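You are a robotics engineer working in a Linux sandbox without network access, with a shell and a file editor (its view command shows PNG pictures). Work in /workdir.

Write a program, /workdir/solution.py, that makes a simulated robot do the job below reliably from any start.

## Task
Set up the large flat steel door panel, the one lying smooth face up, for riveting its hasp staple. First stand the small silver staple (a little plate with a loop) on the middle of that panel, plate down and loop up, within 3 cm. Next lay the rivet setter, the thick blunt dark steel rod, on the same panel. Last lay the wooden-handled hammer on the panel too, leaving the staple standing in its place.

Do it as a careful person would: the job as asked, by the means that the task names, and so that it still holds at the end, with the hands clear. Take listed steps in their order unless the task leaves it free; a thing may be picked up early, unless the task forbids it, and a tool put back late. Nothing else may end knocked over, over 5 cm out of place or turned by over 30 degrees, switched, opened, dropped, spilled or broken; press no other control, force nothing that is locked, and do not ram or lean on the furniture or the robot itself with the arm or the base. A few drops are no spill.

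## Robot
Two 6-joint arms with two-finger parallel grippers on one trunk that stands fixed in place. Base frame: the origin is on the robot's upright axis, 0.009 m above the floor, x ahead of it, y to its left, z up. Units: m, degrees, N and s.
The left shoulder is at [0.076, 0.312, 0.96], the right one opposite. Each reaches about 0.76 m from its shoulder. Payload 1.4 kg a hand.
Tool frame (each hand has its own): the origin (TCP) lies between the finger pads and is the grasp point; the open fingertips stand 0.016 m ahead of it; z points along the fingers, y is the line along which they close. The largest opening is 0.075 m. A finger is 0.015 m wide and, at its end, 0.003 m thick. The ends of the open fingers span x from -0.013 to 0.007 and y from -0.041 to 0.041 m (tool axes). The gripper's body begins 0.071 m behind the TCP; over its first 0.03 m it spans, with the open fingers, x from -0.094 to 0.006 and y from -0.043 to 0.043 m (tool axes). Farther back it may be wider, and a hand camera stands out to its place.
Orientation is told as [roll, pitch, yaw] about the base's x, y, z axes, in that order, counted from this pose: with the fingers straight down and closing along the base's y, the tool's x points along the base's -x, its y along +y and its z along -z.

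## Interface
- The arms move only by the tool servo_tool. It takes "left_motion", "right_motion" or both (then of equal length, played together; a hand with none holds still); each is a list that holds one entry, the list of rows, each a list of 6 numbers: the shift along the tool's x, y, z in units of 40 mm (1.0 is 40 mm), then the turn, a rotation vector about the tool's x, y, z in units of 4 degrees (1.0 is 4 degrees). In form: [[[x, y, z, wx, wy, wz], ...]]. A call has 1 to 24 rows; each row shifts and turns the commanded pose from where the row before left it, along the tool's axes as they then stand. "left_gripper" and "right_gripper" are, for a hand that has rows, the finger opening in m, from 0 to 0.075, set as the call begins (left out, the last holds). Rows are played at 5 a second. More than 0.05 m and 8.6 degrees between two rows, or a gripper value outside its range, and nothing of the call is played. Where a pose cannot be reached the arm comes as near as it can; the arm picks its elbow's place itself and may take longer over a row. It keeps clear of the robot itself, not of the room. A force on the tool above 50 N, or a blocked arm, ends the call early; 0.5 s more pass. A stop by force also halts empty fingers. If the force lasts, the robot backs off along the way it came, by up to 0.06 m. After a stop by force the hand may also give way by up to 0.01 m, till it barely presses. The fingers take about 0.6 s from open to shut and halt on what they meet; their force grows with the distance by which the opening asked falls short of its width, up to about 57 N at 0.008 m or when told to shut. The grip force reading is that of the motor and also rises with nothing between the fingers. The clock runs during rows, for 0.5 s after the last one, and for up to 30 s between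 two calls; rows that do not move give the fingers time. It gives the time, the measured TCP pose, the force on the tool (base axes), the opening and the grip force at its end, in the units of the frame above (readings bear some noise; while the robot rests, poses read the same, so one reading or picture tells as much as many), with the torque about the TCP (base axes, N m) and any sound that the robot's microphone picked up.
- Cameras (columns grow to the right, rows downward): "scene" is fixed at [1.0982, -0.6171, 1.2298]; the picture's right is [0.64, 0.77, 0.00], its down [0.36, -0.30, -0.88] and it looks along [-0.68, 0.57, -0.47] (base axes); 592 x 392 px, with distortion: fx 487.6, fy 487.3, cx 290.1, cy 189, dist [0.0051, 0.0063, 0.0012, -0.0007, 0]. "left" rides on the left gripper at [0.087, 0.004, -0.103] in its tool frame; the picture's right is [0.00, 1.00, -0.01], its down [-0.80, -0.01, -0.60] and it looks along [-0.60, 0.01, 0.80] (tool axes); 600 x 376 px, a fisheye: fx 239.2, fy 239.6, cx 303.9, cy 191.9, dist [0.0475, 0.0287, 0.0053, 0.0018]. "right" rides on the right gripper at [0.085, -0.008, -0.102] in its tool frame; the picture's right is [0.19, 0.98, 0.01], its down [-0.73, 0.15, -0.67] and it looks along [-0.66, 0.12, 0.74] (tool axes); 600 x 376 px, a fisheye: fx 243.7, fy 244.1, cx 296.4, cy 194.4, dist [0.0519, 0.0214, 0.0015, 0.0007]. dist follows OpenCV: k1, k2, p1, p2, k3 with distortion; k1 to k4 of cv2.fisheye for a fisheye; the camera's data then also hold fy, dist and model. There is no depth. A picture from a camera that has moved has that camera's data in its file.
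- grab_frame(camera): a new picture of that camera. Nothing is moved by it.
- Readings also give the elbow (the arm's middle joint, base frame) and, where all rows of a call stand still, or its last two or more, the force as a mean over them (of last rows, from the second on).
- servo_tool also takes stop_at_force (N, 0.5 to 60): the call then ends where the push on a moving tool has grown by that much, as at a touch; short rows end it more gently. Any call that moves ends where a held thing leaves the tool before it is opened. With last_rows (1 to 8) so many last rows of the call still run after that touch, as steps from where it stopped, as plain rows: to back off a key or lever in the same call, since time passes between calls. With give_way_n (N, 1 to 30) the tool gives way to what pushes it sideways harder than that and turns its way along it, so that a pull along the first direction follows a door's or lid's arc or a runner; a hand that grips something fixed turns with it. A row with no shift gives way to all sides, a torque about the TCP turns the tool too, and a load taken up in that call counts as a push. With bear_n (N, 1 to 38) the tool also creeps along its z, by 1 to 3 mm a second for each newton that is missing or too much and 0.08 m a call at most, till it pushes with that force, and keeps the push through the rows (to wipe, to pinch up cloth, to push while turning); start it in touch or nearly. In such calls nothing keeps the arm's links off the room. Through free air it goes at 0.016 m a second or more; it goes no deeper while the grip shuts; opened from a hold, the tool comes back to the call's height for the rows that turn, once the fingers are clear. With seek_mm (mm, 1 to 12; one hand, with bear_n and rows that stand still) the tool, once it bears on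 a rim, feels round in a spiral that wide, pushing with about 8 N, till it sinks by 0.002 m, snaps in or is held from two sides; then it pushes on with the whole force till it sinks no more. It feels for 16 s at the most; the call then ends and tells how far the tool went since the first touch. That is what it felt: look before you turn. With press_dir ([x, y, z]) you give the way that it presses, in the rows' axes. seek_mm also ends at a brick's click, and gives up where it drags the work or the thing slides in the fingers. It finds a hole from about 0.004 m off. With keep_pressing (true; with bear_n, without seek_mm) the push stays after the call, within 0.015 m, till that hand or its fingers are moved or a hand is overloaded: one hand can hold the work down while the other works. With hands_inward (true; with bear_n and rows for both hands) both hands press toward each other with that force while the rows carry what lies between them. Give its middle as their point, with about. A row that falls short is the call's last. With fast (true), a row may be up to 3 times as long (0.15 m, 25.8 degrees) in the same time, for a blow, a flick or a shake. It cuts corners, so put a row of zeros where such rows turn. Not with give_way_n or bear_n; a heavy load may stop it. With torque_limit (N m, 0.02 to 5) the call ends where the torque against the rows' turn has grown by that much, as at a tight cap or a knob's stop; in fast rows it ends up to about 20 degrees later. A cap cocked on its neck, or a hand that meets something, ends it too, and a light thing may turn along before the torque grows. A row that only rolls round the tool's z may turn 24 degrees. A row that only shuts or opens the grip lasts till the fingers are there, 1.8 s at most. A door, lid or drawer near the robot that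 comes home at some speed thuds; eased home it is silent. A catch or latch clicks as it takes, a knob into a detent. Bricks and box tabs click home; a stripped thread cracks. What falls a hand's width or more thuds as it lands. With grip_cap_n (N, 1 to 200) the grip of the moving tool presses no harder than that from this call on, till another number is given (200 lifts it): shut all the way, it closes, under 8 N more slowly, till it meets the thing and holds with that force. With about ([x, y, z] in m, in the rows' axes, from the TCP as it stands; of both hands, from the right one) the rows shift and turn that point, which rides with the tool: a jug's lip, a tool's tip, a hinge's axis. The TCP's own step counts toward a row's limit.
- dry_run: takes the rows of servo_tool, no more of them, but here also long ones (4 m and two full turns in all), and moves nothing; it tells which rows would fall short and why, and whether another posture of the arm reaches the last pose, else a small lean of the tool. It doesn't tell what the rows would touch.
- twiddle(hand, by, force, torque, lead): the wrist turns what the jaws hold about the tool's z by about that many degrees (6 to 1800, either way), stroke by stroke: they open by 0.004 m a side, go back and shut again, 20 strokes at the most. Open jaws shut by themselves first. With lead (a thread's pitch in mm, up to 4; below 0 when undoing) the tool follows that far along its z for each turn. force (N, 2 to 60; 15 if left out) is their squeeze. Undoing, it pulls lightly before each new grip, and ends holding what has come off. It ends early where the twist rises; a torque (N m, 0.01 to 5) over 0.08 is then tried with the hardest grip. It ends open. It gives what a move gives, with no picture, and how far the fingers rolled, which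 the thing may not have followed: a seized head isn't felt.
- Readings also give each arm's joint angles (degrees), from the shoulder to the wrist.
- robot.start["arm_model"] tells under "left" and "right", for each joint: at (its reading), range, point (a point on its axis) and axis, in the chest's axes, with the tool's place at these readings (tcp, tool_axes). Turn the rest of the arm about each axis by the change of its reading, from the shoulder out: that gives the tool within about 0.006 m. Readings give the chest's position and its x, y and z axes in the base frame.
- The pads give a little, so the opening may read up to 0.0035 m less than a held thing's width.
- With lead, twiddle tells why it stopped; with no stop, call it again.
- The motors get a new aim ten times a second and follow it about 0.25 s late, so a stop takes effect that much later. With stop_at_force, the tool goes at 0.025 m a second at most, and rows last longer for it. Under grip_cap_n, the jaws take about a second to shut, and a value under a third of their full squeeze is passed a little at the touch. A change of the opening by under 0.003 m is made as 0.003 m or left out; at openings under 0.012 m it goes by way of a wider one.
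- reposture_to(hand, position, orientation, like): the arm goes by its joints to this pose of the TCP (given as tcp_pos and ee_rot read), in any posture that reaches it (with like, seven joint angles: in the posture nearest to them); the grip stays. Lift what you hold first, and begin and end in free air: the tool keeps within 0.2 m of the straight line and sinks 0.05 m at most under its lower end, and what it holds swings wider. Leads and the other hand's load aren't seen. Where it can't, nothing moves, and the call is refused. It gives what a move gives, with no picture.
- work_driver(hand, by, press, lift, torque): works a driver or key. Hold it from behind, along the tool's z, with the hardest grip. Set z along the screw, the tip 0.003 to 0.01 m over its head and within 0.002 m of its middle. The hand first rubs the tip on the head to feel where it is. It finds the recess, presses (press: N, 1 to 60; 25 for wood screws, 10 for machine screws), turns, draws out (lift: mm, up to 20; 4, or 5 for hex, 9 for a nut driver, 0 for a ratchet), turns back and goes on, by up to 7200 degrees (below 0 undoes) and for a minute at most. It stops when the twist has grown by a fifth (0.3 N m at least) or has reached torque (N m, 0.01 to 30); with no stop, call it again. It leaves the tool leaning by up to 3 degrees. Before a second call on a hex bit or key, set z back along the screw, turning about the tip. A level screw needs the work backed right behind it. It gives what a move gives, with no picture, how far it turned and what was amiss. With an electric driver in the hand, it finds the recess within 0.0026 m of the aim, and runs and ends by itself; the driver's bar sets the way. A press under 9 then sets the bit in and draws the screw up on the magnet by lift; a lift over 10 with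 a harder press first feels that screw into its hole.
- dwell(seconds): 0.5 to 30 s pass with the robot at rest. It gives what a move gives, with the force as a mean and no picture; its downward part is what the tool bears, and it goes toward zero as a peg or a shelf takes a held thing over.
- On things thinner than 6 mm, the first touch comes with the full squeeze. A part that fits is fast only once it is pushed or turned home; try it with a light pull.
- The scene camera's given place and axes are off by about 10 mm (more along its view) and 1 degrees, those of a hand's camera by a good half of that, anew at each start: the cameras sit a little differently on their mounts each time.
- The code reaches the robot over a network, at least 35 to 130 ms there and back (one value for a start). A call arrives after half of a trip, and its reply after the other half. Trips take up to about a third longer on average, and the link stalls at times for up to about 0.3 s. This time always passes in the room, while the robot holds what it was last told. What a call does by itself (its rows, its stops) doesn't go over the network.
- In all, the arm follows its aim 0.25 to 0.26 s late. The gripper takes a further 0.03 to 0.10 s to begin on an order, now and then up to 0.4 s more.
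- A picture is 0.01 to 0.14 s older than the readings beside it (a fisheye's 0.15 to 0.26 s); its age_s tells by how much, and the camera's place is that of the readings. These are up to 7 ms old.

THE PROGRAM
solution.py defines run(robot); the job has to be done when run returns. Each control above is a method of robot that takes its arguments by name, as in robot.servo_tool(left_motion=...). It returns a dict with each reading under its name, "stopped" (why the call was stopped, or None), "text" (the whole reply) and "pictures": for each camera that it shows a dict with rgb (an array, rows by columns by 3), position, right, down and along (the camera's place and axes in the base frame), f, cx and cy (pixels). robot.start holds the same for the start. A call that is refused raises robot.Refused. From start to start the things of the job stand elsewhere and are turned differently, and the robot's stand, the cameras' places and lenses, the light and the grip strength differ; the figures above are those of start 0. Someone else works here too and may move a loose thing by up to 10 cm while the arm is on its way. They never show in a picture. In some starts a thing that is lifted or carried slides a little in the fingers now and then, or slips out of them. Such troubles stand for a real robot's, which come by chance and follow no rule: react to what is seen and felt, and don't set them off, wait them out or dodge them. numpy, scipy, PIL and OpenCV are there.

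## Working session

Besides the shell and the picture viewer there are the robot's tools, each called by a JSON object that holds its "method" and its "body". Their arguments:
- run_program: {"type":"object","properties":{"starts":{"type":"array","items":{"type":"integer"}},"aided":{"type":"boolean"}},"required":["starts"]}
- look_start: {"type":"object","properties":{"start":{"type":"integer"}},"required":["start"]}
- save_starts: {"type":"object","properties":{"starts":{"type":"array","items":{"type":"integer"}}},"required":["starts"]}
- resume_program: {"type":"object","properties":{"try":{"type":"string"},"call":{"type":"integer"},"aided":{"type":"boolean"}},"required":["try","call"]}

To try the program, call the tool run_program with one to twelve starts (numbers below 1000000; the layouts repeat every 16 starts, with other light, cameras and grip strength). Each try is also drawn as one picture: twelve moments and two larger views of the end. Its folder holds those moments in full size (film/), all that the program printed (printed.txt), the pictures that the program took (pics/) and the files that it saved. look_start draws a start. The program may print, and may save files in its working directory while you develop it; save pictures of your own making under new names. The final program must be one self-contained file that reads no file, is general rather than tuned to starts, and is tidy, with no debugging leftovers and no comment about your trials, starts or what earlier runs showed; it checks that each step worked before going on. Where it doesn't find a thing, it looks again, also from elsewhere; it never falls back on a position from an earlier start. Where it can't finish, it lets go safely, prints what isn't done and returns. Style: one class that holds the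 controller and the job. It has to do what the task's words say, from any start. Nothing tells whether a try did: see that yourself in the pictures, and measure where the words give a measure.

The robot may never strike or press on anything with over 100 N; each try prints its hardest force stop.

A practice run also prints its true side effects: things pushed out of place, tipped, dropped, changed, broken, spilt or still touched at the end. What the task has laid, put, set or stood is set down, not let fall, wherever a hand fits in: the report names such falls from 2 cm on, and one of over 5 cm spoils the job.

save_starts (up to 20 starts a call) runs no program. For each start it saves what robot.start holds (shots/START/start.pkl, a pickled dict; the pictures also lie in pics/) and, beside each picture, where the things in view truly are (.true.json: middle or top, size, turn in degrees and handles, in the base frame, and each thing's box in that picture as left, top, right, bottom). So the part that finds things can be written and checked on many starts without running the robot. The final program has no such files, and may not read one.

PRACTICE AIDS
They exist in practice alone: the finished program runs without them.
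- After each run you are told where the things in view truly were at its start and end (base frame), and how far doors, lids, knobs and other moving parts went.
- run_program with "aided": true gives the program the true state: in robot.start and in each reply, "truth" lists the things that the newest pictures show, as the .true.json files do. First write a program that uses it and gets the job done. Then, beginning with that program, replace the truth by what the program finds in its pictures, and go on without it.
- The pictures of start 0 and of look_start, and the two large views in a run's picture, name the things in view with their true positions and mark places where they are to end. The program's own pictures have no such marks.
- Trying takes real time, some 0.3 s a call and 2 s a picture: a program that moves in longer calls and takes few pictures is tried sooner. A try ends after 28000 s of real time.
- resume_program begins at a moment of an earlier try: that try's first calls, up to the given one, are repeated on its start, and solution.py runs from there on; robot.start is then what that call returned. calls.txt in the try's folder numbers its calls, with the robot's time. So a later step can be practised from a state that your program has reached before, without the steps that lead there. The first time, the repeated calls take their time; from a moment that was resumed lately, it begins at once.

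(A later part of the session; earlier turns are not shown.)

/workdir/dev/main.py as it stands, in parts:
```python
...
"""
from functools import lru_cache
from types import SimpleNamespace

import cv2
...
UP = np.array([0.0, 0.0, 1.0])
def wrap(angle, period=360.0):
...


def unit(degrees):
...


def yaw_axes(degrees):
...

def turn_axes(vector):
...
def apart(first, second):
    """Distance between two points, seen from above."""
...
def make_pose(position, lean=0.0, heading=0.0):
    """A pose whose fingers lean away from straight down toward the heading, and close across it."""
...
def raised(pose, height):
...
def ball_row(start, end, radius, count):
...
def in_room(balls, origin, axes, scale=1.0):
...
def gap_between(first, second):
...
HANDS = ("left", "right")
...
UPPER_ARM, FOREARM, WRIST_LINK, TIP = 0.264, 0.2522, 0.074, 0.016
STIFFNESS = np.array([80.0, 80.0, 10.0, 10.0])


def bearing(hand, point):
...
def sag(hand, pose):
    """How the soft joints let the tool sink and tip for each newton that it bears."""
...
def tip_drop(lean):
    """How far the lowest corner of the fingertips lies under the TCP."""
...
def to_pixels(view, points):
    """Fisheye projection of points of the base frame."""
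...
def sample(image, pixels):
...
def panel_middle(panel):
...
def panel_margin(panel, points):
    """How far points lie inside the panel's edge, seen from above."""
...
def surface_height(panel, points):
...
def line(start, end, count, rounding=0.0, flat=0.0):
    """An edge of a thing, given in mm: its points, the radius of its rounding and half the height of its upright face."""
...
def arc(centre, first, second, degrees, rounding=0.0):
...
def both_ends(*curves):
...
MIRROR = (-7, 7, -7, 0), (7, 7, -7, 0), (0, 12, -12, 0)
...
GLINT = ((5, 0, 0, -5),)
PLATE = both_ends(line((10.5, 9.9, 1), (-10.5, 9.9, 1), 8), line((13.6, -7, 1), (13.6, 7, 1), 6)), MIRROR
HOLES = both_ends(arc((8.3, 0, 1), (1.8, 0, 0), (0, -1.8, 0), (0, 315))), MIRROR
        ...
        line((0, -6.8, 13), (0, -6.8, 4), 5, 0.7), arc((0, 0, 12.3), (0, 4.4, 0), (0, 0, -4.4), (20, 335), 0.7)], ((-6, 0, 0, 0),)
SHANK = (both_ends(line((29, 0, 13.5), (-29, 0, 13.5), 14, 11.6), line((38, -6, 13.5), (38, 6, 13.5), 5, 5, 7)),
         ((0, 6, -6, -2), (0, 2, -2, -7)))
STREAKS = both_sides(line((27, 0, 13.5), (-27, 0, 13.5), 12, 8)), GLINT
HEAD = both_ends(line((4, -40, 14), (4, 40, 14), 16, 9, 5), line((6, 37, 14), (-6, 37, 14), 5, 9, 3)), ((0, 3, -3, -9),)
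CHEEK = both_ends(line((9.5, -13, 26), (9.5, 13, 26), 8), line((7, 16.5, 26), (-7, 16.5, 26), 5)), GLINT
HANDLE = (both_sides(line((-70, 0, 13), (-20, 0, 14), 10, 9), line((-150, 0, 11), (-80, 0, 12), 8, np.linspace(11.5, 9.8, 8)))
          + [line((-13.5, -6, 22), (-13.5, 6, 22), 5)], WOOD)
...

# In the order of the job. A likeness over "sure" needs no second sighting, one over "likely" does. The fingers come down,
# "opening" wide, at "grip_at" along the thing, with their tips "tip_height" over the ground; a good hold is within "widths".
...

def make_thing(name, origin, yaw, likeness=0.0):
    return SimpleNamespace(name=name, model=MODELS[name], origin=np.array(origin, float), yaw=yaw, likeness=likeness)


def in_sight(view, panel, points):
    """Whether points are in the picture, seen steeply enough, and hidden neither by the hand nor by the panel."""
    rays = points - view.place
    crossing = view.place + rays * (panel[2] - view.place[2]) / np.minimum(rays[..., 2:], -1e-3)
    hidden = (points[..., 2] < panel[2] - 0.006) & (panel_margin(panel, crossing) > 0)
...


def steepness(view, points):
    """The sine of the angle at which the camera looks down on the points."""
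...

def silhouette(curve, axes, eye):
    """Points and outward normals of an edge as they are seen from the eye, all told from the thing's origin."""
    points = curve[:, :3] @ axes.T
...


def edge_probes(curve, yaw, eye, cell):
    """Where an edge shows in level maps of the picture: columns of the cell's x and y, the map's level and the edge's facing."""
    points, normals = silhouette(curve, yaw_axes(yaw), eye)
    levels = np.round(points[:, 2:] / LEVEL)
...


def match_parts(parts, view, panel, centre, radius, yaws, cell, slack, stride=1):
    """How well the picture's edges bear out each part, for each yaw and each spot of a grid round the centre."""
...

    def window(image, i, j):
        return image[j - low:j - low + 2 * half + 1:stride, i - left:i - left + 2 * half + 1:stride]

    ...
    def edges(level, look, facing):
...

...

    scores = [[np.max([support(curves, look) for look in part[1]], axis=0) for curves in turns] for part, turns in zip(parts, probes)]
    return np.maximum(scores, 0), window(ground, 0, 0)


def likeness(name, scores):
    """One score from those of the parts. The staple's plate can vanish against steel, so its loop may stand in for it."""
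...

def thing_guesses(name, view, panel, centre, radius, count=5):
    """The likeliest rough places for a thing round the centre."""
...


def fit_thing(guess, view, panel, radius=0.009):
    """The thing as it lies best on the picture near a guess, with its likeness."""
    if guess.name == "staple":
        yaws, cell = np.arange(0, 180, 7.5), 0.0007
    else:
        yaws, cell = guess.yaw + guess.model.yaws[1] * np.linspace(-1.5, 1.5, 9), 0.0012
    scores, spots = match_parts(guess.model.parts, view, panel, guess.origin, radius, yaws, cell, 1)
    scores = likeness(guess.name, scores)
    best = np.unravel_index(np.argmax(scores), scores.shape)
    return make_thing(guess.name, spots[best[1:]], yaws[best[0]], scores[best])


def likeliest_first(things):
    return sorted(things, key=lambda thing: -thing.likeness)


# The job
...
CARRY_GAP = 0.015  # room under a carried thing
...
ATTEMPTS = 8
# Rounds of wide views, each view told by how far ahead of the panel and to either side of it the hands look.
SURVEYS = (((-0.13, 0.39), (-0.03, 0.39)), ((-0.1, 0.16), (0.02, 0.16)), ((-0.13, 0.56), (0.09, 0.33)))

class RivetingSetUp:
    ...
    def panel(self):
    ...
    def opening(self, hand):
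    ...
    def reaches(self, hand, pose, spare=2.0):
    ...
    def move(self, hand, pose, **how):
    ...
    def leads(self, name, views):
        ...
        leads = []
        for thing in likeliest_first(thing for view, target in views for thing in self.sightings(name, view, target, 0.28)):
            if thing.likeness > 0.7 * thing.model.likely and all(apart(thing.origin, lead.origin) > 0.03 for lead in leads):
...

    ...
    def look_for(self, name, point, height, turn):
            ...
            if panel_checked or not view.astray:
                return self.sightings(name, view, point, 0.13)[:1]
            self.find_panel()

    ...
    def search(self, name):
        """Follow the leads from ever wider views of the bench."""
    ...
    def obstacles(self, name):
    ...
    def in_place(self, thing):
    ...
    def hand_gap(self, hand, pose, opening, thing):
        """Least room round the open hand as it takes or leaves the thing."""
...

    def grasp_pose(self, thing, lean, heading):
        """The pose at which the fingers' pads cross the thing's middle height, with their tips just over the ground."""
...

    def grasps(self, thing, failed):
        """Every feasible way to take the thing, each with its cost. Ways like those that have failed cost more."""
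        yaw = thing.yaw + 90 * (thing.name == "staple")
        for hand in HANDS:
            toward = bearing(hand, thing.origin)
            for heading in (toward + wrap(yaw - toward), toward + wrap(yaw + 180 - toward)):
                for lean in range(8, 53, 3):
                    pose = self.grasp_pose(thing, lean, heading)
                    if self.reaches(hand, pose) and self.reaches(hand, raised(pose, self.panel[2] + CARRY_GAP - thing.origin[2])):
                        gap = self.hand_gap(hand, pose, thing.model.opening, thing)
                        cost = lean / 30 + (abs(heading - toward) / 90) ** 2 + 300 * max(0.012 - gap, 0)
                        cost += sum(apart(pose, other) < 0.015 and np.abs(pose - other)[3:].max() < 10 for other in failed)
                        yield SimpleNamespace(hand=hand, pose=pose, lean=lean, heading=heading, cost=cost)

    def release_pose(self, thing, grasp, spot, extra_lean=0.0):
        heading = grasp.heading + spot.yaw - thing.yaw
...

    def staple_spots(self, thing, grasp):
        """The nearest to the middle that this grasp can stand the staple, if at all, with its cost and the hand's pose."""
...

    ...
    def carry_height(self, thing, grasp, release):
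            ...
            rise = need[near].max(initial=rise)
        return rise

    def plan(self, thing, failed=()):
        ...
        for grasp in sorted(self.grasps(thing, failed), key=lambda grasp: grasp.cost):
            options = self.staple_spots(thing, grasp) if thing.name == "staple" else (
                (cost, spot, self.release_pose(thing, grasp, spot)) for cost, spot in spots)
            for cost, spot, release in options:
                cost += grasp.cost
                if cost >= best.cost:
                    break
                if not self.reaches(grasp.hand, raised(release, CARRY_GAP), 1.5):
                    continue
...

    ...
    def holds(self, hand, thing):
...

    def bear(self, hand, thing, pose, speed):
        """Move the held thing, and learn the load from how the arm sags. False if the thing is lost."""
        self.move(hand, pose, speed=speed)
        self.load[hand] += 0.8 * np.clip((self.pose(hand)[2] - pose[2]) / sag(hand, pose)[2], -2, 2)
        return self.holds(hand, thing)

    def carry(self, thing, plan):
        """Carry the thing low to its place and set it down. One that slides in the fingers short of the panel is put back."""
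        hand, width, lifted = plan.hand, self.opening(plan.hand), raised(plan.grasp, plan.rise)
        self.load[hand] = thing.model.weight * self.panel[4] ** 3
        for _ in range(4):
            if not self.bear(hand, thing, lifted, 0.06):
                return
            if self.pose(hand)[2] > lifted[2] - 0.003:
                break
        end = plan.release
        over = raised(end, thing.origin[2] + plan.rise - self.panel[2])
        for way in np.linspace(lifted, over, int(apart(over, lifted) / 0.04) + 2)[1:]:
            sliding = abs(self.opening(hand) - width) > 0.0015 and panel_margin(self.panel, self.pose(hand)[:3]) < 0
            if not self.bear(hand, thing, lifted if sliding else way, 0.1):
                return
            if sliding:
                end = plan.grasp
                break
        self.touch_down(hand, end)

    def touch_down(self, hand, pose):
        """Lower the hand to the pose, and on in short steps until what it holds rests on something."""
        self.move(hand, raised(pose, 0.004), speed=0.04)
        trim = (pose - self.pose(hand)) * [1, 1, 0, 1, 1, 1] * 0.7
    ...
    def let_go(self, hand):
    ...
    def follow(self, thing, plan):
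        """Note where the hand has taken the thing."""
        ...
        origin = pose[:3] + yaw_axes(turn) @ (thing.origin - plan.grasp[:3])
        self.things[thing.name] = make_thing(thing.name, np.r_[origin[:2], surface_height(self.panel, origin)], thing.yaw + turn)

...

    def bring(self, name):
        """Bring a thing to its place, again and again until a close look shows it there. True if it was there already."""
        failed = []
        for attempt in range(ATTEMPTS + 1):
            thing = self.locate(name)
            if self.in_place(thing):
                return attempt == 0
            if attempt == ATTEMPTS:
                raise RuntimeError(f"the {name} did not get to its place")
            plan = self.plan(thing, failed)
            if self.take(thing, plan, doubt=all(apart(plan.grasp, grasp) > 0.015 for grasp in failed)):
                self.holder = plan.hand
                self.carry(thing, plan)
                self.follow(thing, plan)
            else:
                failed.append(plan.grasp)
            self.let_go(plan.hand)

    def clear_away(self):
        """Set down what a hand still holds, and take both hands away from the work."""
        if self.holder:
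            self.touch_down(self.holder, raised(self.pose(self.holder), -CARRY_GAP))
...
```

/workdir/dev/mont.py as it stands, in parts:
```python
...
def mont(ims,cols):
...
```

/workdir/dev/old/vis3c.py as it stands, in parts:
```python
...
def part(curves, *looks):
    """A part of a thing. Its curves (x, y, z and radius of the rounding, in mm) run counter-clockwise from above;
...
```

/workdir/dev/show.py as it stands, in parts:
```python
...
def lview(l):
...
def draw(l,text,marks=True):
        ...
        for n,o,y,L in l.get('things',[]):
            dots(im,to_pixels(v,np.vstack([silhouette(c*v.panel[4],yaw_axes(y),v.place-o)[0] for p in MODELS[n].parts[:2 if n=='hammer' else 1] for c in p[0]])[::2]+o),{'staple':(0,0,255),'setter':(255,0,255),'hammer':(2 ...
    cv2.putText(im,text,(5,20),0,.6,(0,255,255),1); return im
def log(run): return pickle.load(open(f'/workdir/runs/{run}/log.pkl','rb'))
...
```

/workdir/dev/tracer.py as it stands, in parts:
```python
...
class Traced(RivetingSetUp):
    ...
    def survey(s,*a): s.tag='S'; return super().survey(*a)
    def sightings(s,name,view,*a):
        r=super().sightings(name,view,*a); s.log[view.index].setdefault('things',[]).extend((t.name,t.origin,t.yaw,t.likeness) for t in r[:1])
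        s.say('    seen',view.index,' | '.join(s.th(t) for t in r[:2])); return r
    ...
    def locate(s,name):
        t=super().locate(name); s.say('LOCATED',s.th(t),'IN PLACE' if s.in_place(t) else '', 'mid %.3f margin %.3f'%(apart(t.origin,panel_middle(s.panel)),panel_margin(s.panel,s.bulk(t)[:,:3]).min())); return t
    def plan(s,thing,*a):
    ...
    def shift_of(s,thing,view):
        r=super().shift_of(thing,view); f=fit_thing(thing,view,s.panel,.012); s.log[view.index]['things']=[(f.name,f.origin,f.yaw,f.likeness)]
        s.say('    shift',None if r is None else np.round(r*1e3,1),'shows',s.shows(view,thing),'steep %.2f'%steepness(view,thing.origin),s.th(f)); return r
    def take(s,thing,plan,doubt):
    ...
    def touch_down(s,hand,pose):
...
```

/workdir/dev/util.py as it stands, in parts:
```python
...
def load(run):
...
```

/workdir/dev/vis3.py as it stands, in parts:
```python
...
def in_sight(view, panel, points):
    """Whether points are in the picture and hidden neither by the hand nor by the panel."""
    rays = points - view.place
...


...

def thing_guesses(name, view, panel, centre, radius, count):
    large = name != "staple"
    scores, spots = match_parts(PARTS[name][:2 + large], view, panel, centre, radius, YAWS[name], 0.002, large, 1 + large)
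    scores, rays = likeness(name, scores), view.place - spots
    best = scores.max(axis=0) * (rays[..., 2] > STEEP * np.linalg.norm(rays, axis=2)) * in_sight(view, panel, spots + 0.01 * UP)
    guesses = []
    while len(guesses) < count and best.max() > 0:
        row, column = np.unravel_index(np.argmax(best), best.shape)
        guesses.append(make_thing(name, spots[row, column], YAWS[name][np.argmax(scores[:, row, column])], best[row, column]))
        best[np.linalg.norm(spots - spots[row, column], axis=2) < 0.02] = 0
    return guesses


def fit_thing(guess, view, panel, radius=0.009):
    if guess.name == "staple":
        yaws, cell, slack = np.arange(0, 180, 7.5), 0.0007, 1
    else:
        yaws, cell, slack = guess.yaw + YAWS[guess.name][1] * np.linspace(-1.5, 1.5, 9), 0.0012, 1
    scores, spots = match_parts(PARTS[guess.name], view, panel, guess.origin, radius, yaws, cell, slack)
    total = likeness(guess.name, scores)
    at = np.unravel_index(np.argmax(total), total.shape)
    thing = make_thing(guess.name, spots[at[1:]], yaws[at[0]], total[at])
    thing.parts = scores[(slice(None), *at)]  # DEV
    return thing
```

```bash
cd /workdir/dev; cat > ed.py <<'E'
import re
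class Ed:
    def __init__(s,f='/workdir/dev/main.py'): s.f=f; s.t=open(f).read()
    def rep(s,a,b):
        assert s.t.count(a)==1,(s.t.count(a),a); s.t=s.t.replace(a,b)
    def fn(s,name,new):
        "replace a whole def (module level or method)"
        m=re.findall(r'^( *)def %s\('%name,s.t,re.M); ind=re.match(' *',new.lstrip('\n'))[0] if new.strip() else m[0]
        m=re.search(r'^%sdef %s\(.*\n(?:(?:%s +.*)?\n)*'%(ind,name,ind),s.t,re.M); assert m,name
        tail=re.search(r'\n*$',m[0])[0]
        s.t=s.t[:m.start()]+(new.strip('\n')+tail if new.strip() else '')+s.t[m.end():]
    def save(s): open(s.f,'w').write(s.t)
E
cat > e1.py <<'E'
from ed import *
e=Ed()
a=e.t.index('PLATE = both_ends'); b=e.t.index('SHANK = (')
e.t=e.t[:a]+'''PLATE = both_ends(line((9.9, -10.5, 1), (9.9, 10.5, 1), 8), line((7, 13.6, 1), (-7, 13.6, 1), 6)), MIRROR
HOLES = both_ends(arc((0, 8.3, 1), (0, 1.8, 0), (1.8, 0, 0), (0, 315))), MIRROR
LOOP = [line((6.8, 0, 4), (6.8, 0, 13), 5, 0.7), arc((0, 0, 12.3), (6.8, 0, 0), (0, 0, 6.8), (20, 160), 0.7),
        line((-6.8, 0, 13), (-6.8, 0, 4), 5, 0.7), arc((0, 0, 12.3), (4.4, 0, 0), (0, 0, -4.4), (20, 335), 0.7)], ((-6, 0, 0, 0),)
'''+e.t[b:]
a=e.t.index('# In the order of the job.'); b=e.t.index('def make_thing')
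e.t=e.t[:a]+'''# The things, in the order of the job. The fingers close across a thing's x axis.
#   clutter: how much edges round about count against it
#   sure, likely: the likeness that a first and a repeated sighting need
#   bulk: the room it takes, as balls
#   grips: the places along x where it can be taken, with fingers so wide open and their tips so high over the ground
#   widths: the least and greatest opening of a good hold
MODELS = {
    "staple": SimpleNamespace(
        parts=(PLATE, LOOP, HOLES), yaws=np.arange(0, 180, 10), clutter=1.5, sure=0.6, likely=0.45,
        bulk=np.array([[x, y, 0.001, 0.001] for x in (-0.01, 0.01) for y in (-0.014, 0.014)] + [[0, 0, 0.0125, 0.0075]]),
        grips=(0.0,), opening=0.026, tip_height=0.006, widths=(0.0004, 0.02), weight=0.0),
    "setter": SimpleNamespace(
        parts=(SHANK, STREAKS), yaws=np.arange(0, 180, 7.5), clutter=1.0, sure=0.48, likely=0.39,
        bulk=ball_row((-0.029, 0, 0.0135), (0.029, 0, 0.0135), 0.0135, 6),
        grips=(0.0,), opening=0.052, tip_height=0.004, widths=(0.016, 0.036), weight=3.0),
    "hammer": SimpleNamespace(
        parts=(HEAD, HANDLE, CHEEK), yaws=np.arange(0, 360, 4), clutter=0.0, sure=0.45, likely=0.36,
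        bulk=np.vstack([ball_row((0.004, -0.033, 0.014), (0.004, 0.033, 0.014), 0.014, 6),
                        ball_row((-0.018, 0, 0.014), (-0.238, 0, 0.01), 0.01, 20)]),
        grips=(-0.029, -0.05, -0.07, -0.09), opening=0.052, tip_height=0.003, widths=(0.013, 0.032), weight=3.8),
}


'''+e.t[b:]
e.fn('make_thing','''
def make_thing(name, origin, yaw, tilt=0.0):
    """A thing that rests on its origin. A tilt raises its -x end."""
    axes = yaw_axes(yaw) @ turn_axes([0, np.radians(tilt), 0])
    return SimpleNamespace(name=name, model=MODELS[name], origin=np.array(origin, float), yaw=yaw, tilt=tilt, axes=axes, likeness=0.0)


def bulk(thing, panel):
    return in_room(thing.model.bulk, thing.origin, thing.axes, panel[4])


def resting(name, panel, point, yaw):
    """A thing as it comes to rest over this point. The hammer's handle may be propped up by the panel's edge."""
    thing = make_thing(name, np.r_[point[:2], surface_height(panel, point)], yaw)
    if name != "hammer":
        return thing
    along = np.arange(0.035, 0.24, 0.003) * panel[4]
    props = along[panel_margin(panel, thing.origin - along[:, None] * unit(yaw)) > -0.005]
    return make_thing(name, thing.origin, yaw, np.degrees(0.88 * (panel[2] - thing.origin[2]) / props.min(initial=np.inf)))
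''')
e.rep('"""Whether points are in the picture, seen steeply enough, and hidden','"""Whether points are in the picture and hidden')
e.rep('def edge_probes(curve, yaw, eye, cell):','def edge_probes(curve, axes, eye, cell):')
e.rep('silhouette(curve, yaw_axes(yaw), eye)','silhouette(curve, axes, eye)')
a=e.t.index('def match_parts('); b=e.t.index('    def window(image')
e.t=e.t[:a]+'''def match_parts(parts, view, panel, origin, radius, turns, cell, slack=1, stride=1, flat=False):
    """How well the picture's edges bear out each part, for each turn and each spot of a grid round the origin."""
    eye = view.place - origin
    probes = [[[edge_probes(curve * panel[4], axes * [-1, -1, 1] if part is LOOP and axes[:, 1] @ eye > 0 else axes, eye, cell)
                for curve in part[0]] for axes in turns] for part in parts]
    cells = np.vstack([curve[:, :2] for part in probes for turn in part for curve in turn] + [[0, 0]])
    (left, low), (right, high), half = cells.min(axis=0), cells.max(axis=0), int(radius / cell)
    y, x = np.mgrid[low - half:high + half + 1, left - half:right + half + 1] * cell
    ground = origin + np.dstack([x, y, 0 * x])
    if not flat:
        ground[..., 2] = surface_height(panel, ground)

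'''+e.t[b:]
e.rep('for curves in turns] for part, turns in zip(parts, probes)]','for curves in turned] for part, turned in zip(parts, probes)]')
e.fn('thing_guesses','''
def thing_guesses(name, view, panel, centre, radius, count):
    """The likeliest rough places for a thing round the centre. The staple's holes are too small for this."""
    model, small = MODELS[name], name == "staple"
    scores, spots = match_parts([part for part in model.parts if part is not HOLES], view, panel, centre, radius,
                                [yaw_axes(yaw) for yaw in model.yaws], 0.002, slack=0 if small else 1, stride=1 if small else 2)
    scores = likeness(name, scores)
    best = scores.max(axis=0) * (steepness(view, spots) > 0.4) * in_sight(view, panel, spots + 0.01 * UP)
    guesses = []
    while len(guesses) < count and best.max() > 0:
        row, column = np.unravel_index(np.argmax(best), best.shape)
        guesses.append(resting(name, panel, spots[row, column], model.yaws[np.argmax(scores[:, row, column])]))
        best[np.linalg.norm(spots - spots[row, column], axis=2) < 0.025] = 0
    return guesses


def clutter_round(thing, view, panel):
    """The share of the ground just round a thing's first part that shows edges."""
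    half = np.abs(np.vstack(thing.model.parts[0][0])) @ [[1, 0, 0], [0, 1, 0], [0, 0, 0], [1, 1, 0], [0, 0, 0]]
    square = np.clip([1.25 * unit(angle) for angle in np.arange(0, 360, 7.5)], -1, 1)
    ring = np.vstack([square * (half.max(axis=0) + margin) for margin in (0.012, 0.02, 0.028)])
    points = thing.origin + panel[4] * ring @ yaw_axes(thing.yaw).T
    slopes = sample(np.hypot(*np.gradient(view.tone[..., 0])), to_pixels(view, points))[in_sight(view, panel, points)]
    return np.sum(slopes ** 2 / (slopes ** 2 + 0.01)) / max(len(slopes), 1)
''')
e.fn('fit_thing','''
def fit_thing(guess, view, panel, radius=0.009):
    """The thing as it lies best on the picture near a guess, with its likeness."""
    name, model = guess.name, guess.model
    if name == "staple":
        yaws, cell = np.arange(0, 180, 7.5), 0.0007
    else:
        yaws, cell = guess.yaw + model.yaws[1] * np.linspace(-1.5, 1.5, 9), 0.0012
    turns = [yaw_axes(yaw - guess.yaw) @ guess.axes for yaw in yaws]
    scores, spots = match_parts(model.parts, view, panel, guess.origin, radius, turns, cell, flat=True)
    scores = likeness(name, scores)
    best = np.unravel_index(np.argmax(scores), scores.shape)
    thing = make_thing(name, spots[best[1:]], yaws[best[0]], guess.tilt)
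    thing.likeness = scores[best] * (1 - model.clutter * clutter_round(thing, view, panel))
    return thing
''')
e.rep("SURVEYS = (((-0.13, 0.39), (-0.03, 0.39)), ((-0.1, 0.16), (0.02, 0.16)), ((-0.13, 0.56), (0.09, 0.33)))",
      "SURVEYS = (((-0.06, 0.42), (0.05, 0.33)), ((-0.08, 0.17), (0.04, 0.17)), ((-0.16, 0.33), (-0.08, 0.58)))")
e.rep("STIFFNESS = np.array([80.0, 80.0, 10.0, 10.0])\n","STIFFNESS = np.array([80.0, 80.0, 10.0, 10.0])\nCAMERA_LEAN = 47  # the lean at which the hand's camera meets a level handle that the fingers hold\n")
e.fn('sightings','''
    def sightings(self, name, view, centre, radius, count):
        """What looks like the thing round the centre and is none of the other things, best first."""
        fits = [fit_thing(guess, view, self.panel) for guess in thing_guesses(name, view, self.panel, centre, radius, count)]
        return likeliest_first(fit for fit in fits if gap_between(bulk(fit, self.panel), self.obstacles(name)) > -0.008)
''')
e.rep("self.sightings(name, view, target, 0.28)","self.sightings(name, view, target, 0.28, 10)")
e.rep("self.sightings(name, view, point, 0.13)","self.sightings(name, view, point, 0.13, 6)")
m=re.search(r'    def bulk\(self, thing\):\n.*\n\n',e.t); e.t=e.t.replace(m[0],'')
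e.t=re.sub(r'self\.bulk\((\w+)\)',r'bulk(\1, self.panel)',e.t)
e.fn('grasp_pose','''
    def hand_on(self, thing, grasp):
        """The pose at which the fingers' pads cross the thing's middle height, with their tips just over its underside."""
        lean, way = np.radians(grasp.lean), unit(grasp.turn)[0]
        height = thing.model.tip_height + tip_drop(grasp.lean)
        back = (height - 0.0135 * self.panel[4]) * np.tan(lean) + 0.002 / np.cos(lean)
        place = thing.origin + thing.axes @ [grasp.grip * self.panel[4] - way * back, 0, height]
        return make_pose(place, grasp.lean - way * thing.tilt, thing.yaw + grasp.turn)

    def droop(self, grasp):
        """How far the hammer's head can sink if it turns in the fingers, until the camera stops its handle."""
        swing = max(CAMERA_LEAN - grasp.lean, 0) if unit(grasp.turn)[0] > 0 else 60
        return -1.3 * grasp.grip * self.panel[4] * np.sin(np.radians(swing))
''')
e.fn('grasps','''
    def grasps(self, thing, failed):
        """Every feasible way to take the thing, each with its cost. Ways like those that have failed cost more."""
        for hand, grip, flip, lean in product(HANDS, thing.model.grips, (0, 180), range(8, 53, 3)):
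            aside = wrap(thing.yaw + flip - bearing(hand, thing.origin))
            grasp = SimpleNamespace(hand=hand, grip=grip, lean=lean, turn=bearing(hand, thing.origin) + aside - thing.yaw)
            pose = grasp.pose = self.hand_on(thing, grasp)
            if self.reaches(hand, pose) and self.reaches(hand, raised(pose, self.panel[2] + CARRY_GAP - thing.origin[2])):
                gap = self.hand_gap(hand, pose, thing.model.opening, thing)
                grasp.cost = (lean / 30 + (aside / 90) ** 2 + 300 * max(0.012 - gap, 0) + 100 * self.droop(grasp)
                              + sum(apart(pose, other) < 0.015 and np.abs(pose - other)[3:].max() < 10 for other in failed))
                yield grasp
''')
e.fn('release_pose','')
e.fn('staple_spots','''
    def staple_spots(self, grasp):
        """The nearest to the middle that this grasp can stand the staple, if at all, with its cost."""
        middle = panel_middle(self.panel)
        heading = bearing(grasp.hand, middle)
        for short, tilt in product((0, 0.004, 0.008, 0.012, 0.016, 0.02, 0.04, 0.06, 0.09), (0, 5, 10, 15, 20)):
            origin = middle - short * unit(heading) + 0.011 * np.sin(np.radians(tilt)) * UP
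            spot = make_thing("staple", origin, heading - grasp.turn, -tilt * unit(grasp.turn)[0])
            pose = self.hand_on(spot, grasp)
            if self.reaches(grasp.hand, raised(pose, CARRY_GAP), 1.5) and self.hand_gap(grasp.hand, pose, 0.02, spot) > 0.003:
                return [(200 * short + tilt / 15, spot)]
        return []
''')
e.rep("        return rise\n","        return rise + self.droop(grasp)\n")
e.rep('''            options = self.staple_spots(thing, grasp) if thing.name == "staple" else (
                (cost, spot, self.release_pose(thing, grasp, spot)) for cost, spot in spots)
            for cost, spot, release in options:
                cost += grasp.cost
                if cost >= best.cost:
                    break
''','''            for cost, spot in self.staple_spots(grasp) if thing.name == "staple" else spots:
                cost += grasp.cost
                if cost >= best.cost:
                    break
                release = self.hand_on(spot, grasp)
''')
e.rep("from functools import lru_cache\n","from functools import lru_cache\nfrom itertools import product\n")
e.fn('bear','''
    def bear(self, hand, thing, pose, speed):
        """Move the held thing, and learn the load from how the arm sags until it is high enough. False if the thing is lost."""
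        for _ in range(4):
            self.move(hand, pose, speed=speed)
            low = pose[2] - self.pose(hand)[2]
            self.load[hand] -= 0.8 * np.clip(low / sag(hand, pose)[2], -2, 2)
            if low < 0.004 or not self.holds(hand, thing):
                break
        return self.holds(hand, thing)
''')
e.fn('carry','''
    def carry(self, thing, plan):
        """Carry the thing low to its place and set it down. True if it got there.

        If it slides in the fingers short of the panel, or meets something, it is put back instead.
        """
        hand, width, lifted = plan.hand, self.opening(plan.hand), raised(plan.grasp, plan.rise)
        over = raised(plan.release, thing.origin[2] + plan.rise - self.panel[2])
        forward = (over - lifted)[:2] / max(apart(over, lifted), 0.001)
        ways = np.linspace(lifted, over, int(apart(over, lifted) / 0.035) + 2)
        self.load[hand] = thing.model.weight * self.panel[4] ** 3
        for leg, way in enumerate(ways):
            if not self.bear(hand, thing, way, 0.1 if leg else 0.06):
                return False
            pose = self.pose(hand)
            sliding = abs(self.opening(hand) - width) > 0.0015 and panel_margin(self.panel, pose[:3]) < 0
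            if sliding or leg and (way - pose)[:2] @ forward > 0.011:
                if all(self.bear(hand, thing, back, 0.1) for back in ways[:leg][::-1]):
                    self.touch_down(hand, plan.grasp)
                return False
        self.touch_down(hand, plan.release)
        return True
''')
e.rep('''make_thing(thing.name, np.r_[origin[:2], surface_height(self.panel, origin)], thing.yaw + turn)''','resting(thing.name, self.panel, origin, thing.yaw + turn)')
e.fn('bring','''
    def bring(self, name):
        """Bring a thing to its place, again and again until a close look shows it there. True if it was there already."""
        failed, extra_rise = [], 0.0
        for attempt in range(ATTEMPTS + 1):
            thing = self.locate(name)
            if self.in_place(thing):
                return attempt == 0
            if attempt == ATTEMPTS:
                raise RuntimeError(f"the {name} did not get to its place")
            plan = self.plan(thing, failed)
            plan.rise += extra_rise
            if self.take(thing, plan, doubt=all(apart(plan.grasp, grasp) > 0.015 for grasp in failed)):
                self.holder = plan.hand
                if not self.carry(thing, plan) and self.holds(plan.hand, thing):
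                    extra_rise = min(extra_rise + 0.01, 0.03)
                self.follow(thing, plan)
            else:
                failed.append(plan.grasp)
            self.let_go(plan.hand)
''')
e.save()
E
python3 e1.py && python3 -c "import main" && sed -i 's/s\.bulk(t)/bulk(t,s.panel)/; s/yaw %.0f L %.2f'"'"'%(t.name,np.round(t.origin,3),t.yaw,/yaw %.0f tilt %.0f L %.2f'"'"'%(t.name,np.round(t.origin,3),t.yaw,t.tilt,/; s/(t.name,t.origin,t.yaw,t.likeness)/(t.name,t.origin,t.axes,t.likeness)/; s/(f.name,f.origin,f.yaw,f.likeness)/(f.name,f.origin,f.axes,f.likeness)/' tracer.py && sed -i 's/silhouette(c\*v.panel\[4\],yaw_axes(y)/silhouette(c*v.panel[4],y if np.ndim(y) else yaw_axes(y)/' show.py
cat > t21.py <<'E'
# leaning hammer pictures of 009_start201
from show import *
L=log('009_start201'); ims=[]
for i in range(40,76):
    l=L[i]
    if not l['tag'].startswith('ha_') or 'hover' in l['tag']: continue
    v=lview(l); F=likeliest_first(fit_thing(g,v,v.panel) for g in thing_guesses('hammer',v,v.panel,np.array([.55,-.33,.817]),.13,6))
    print(i,l['tag'],[(f.origin[:2].round(3).tolist(),round(f.yaw),round(f.tilt),round(float(f.likeness),2)) for f in F[:3]])
    l['things']=[('hammer',F[0].origin,F[0].axes,0)]; ims.append(draw(l,str(i)))
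cv2.imwrite('a.png',mont(ims[:12:3],2))
E
python3 t21.py
```

```text
42 ha_close0 [([0.544, -0.32], 318, 28, 0.44), ([0.523, -0.337], 300, 24, 0.36), ([0.536, -0.314], 314, 40, 0.27)]
44 ha_close0 [([0.541, -0.32], 318, 28, 0.51), ([0.523, -0.341], 303, 22, 0.37), ([0.53, -0.324], 314, 40, 0.26)]
45 ha_high0 [([0.541, -0.32], 318, 28, 0.44), ([0.523, -0.341], 304, 22, 0.35), ([0.524, -0.328], 306, 37, 0.29)]
46 ha_close0 [([0.541, -0.321], 318, 28, 0.5), ([0.523, -0.34], 303, 23, 0.37), ([0.531, -0.32], 314, 40, 0.26)]
48 ha_close0 [([0.541, -0.321], 318, 28, 0.49), ([0.523, -0.34], 303, 23, 0.38), ([0.531, -0.323], 314, 40, 0.25)]
49 ha_high0 [([0.541, -0.32], 318, 28, 0.47), ([0.524, -0.34], 304, 22, 0.38), ([0.525, -0.328], 314, 37, 0.29)]
50 ha_close0 [([0.522, -0.338], 306, 23, 0.39), ([0.544, -0.322], 322, 32, 0.31), ([0.526, -0.324], 314, 40, 0.25)]
51 ha_close35 [([0.544, -0.322], 318, 28, 0.53), ([0.525, -0.342], 304, 22, 0.36), ([0.528, -0.308], 308, 40, 0.25)]
53 ha_close0 [([0.541, -0.321], 318, 28, 0.52), ([0.523, -0.342], 303, 22, 0.36), ([0.526, -0.324], 311, 40, 0.27)]
54 ha_high0 [([0.524, -0.341], 304, 22, 0.37), ([0.544, -0.317], 320, 30, 0.36), ([0.517, -0.294], 180, 0, 0.23)]
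55 ha_close0 [([0.544, -0.324], 318, 27, 0.45), ([0.523, -0.342], 304, 22, 0.38), ([0.522, -0.328], 310, 40, 0.27)]
56 ha_close35 [([0.544, -0.321], 318, 28, 0.5), ([0.525, -0.34], 306, 23, 0.37), ([0.529, -0.306], 308, 40, 0.23)]
63 ha_close0 [([0.545, -0.328], 316, 24, 0.45), ([0.526, -0.346], 304, 22, 0.35), ([0.527, -0.318], 314, 37, 0.29)]
65 ha_close0 [([0.544, -0.326], 316, 24, 0.47), ([0.526, -0.343], 303, 22, 0.38), ([0.527, -0.318], 314, 37, 0.33)]
67 ha_close0 [([0.544, -0.323], 320, 27, 0.44), ([0.524, -0.343], 303, 22, 0.38), ([0.532, -0.327], 314, 37, 0.26)]
68 ha_high0 [([0.542, -0.325], 318, 25, 0.44), ([0.523, -0.346], 304, 21, 0.37), ([0.511, -0.295], 178, 0, 0.25)]
69 ha_close0 [([0.544, -0.328], 318, 24, 0.46), ([0.523, -0.347], 304, 21, 0.37), ([0.523, -0.32], 314, 32, 0.3)]
70 ha_close35 [([0.544, -0.322], 318, 28, 0.48), ([0.527, -0.342], 306, 22, 0.37), ([0.536, -0.328], 314, 37, 0.26)]
```

View /workdir/dev/a.png

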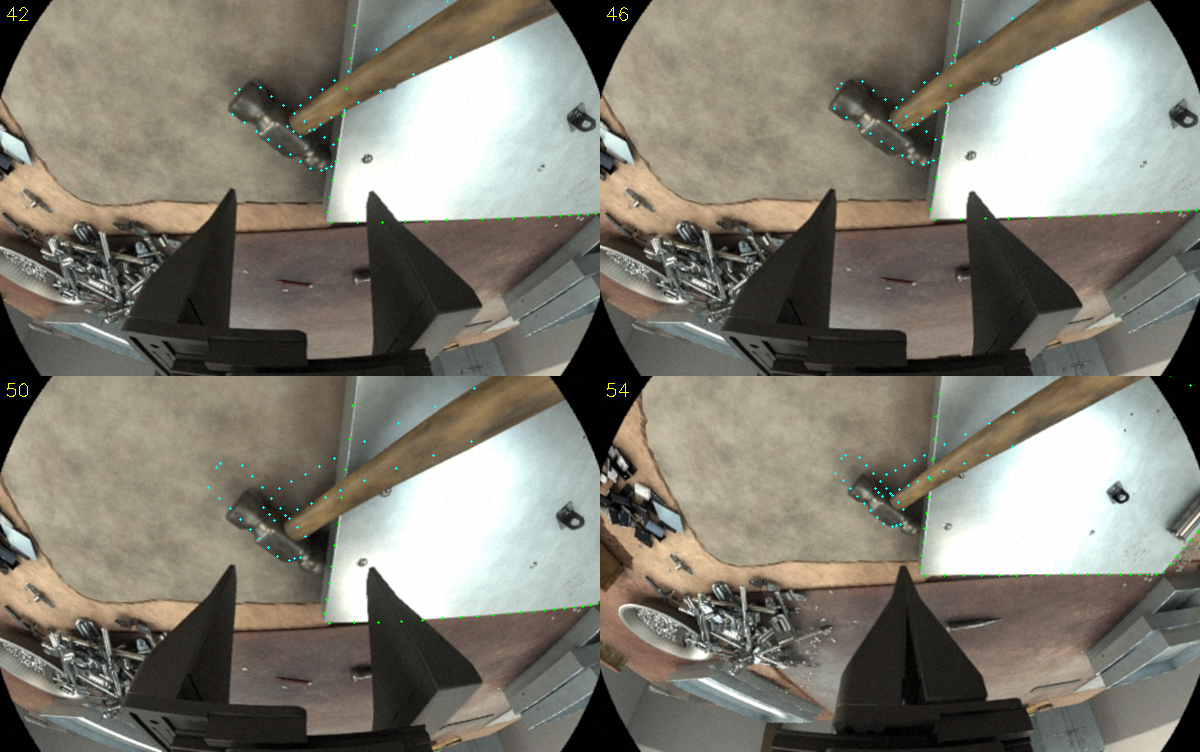

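```bash
cd /workdir && wc -l dev/main.py && cat dev/build.sh
```

```text
1125 dev/main.py
#!/bin/bash
cd /workdir/dev; cat main.py "$@" > ../solution.py
```

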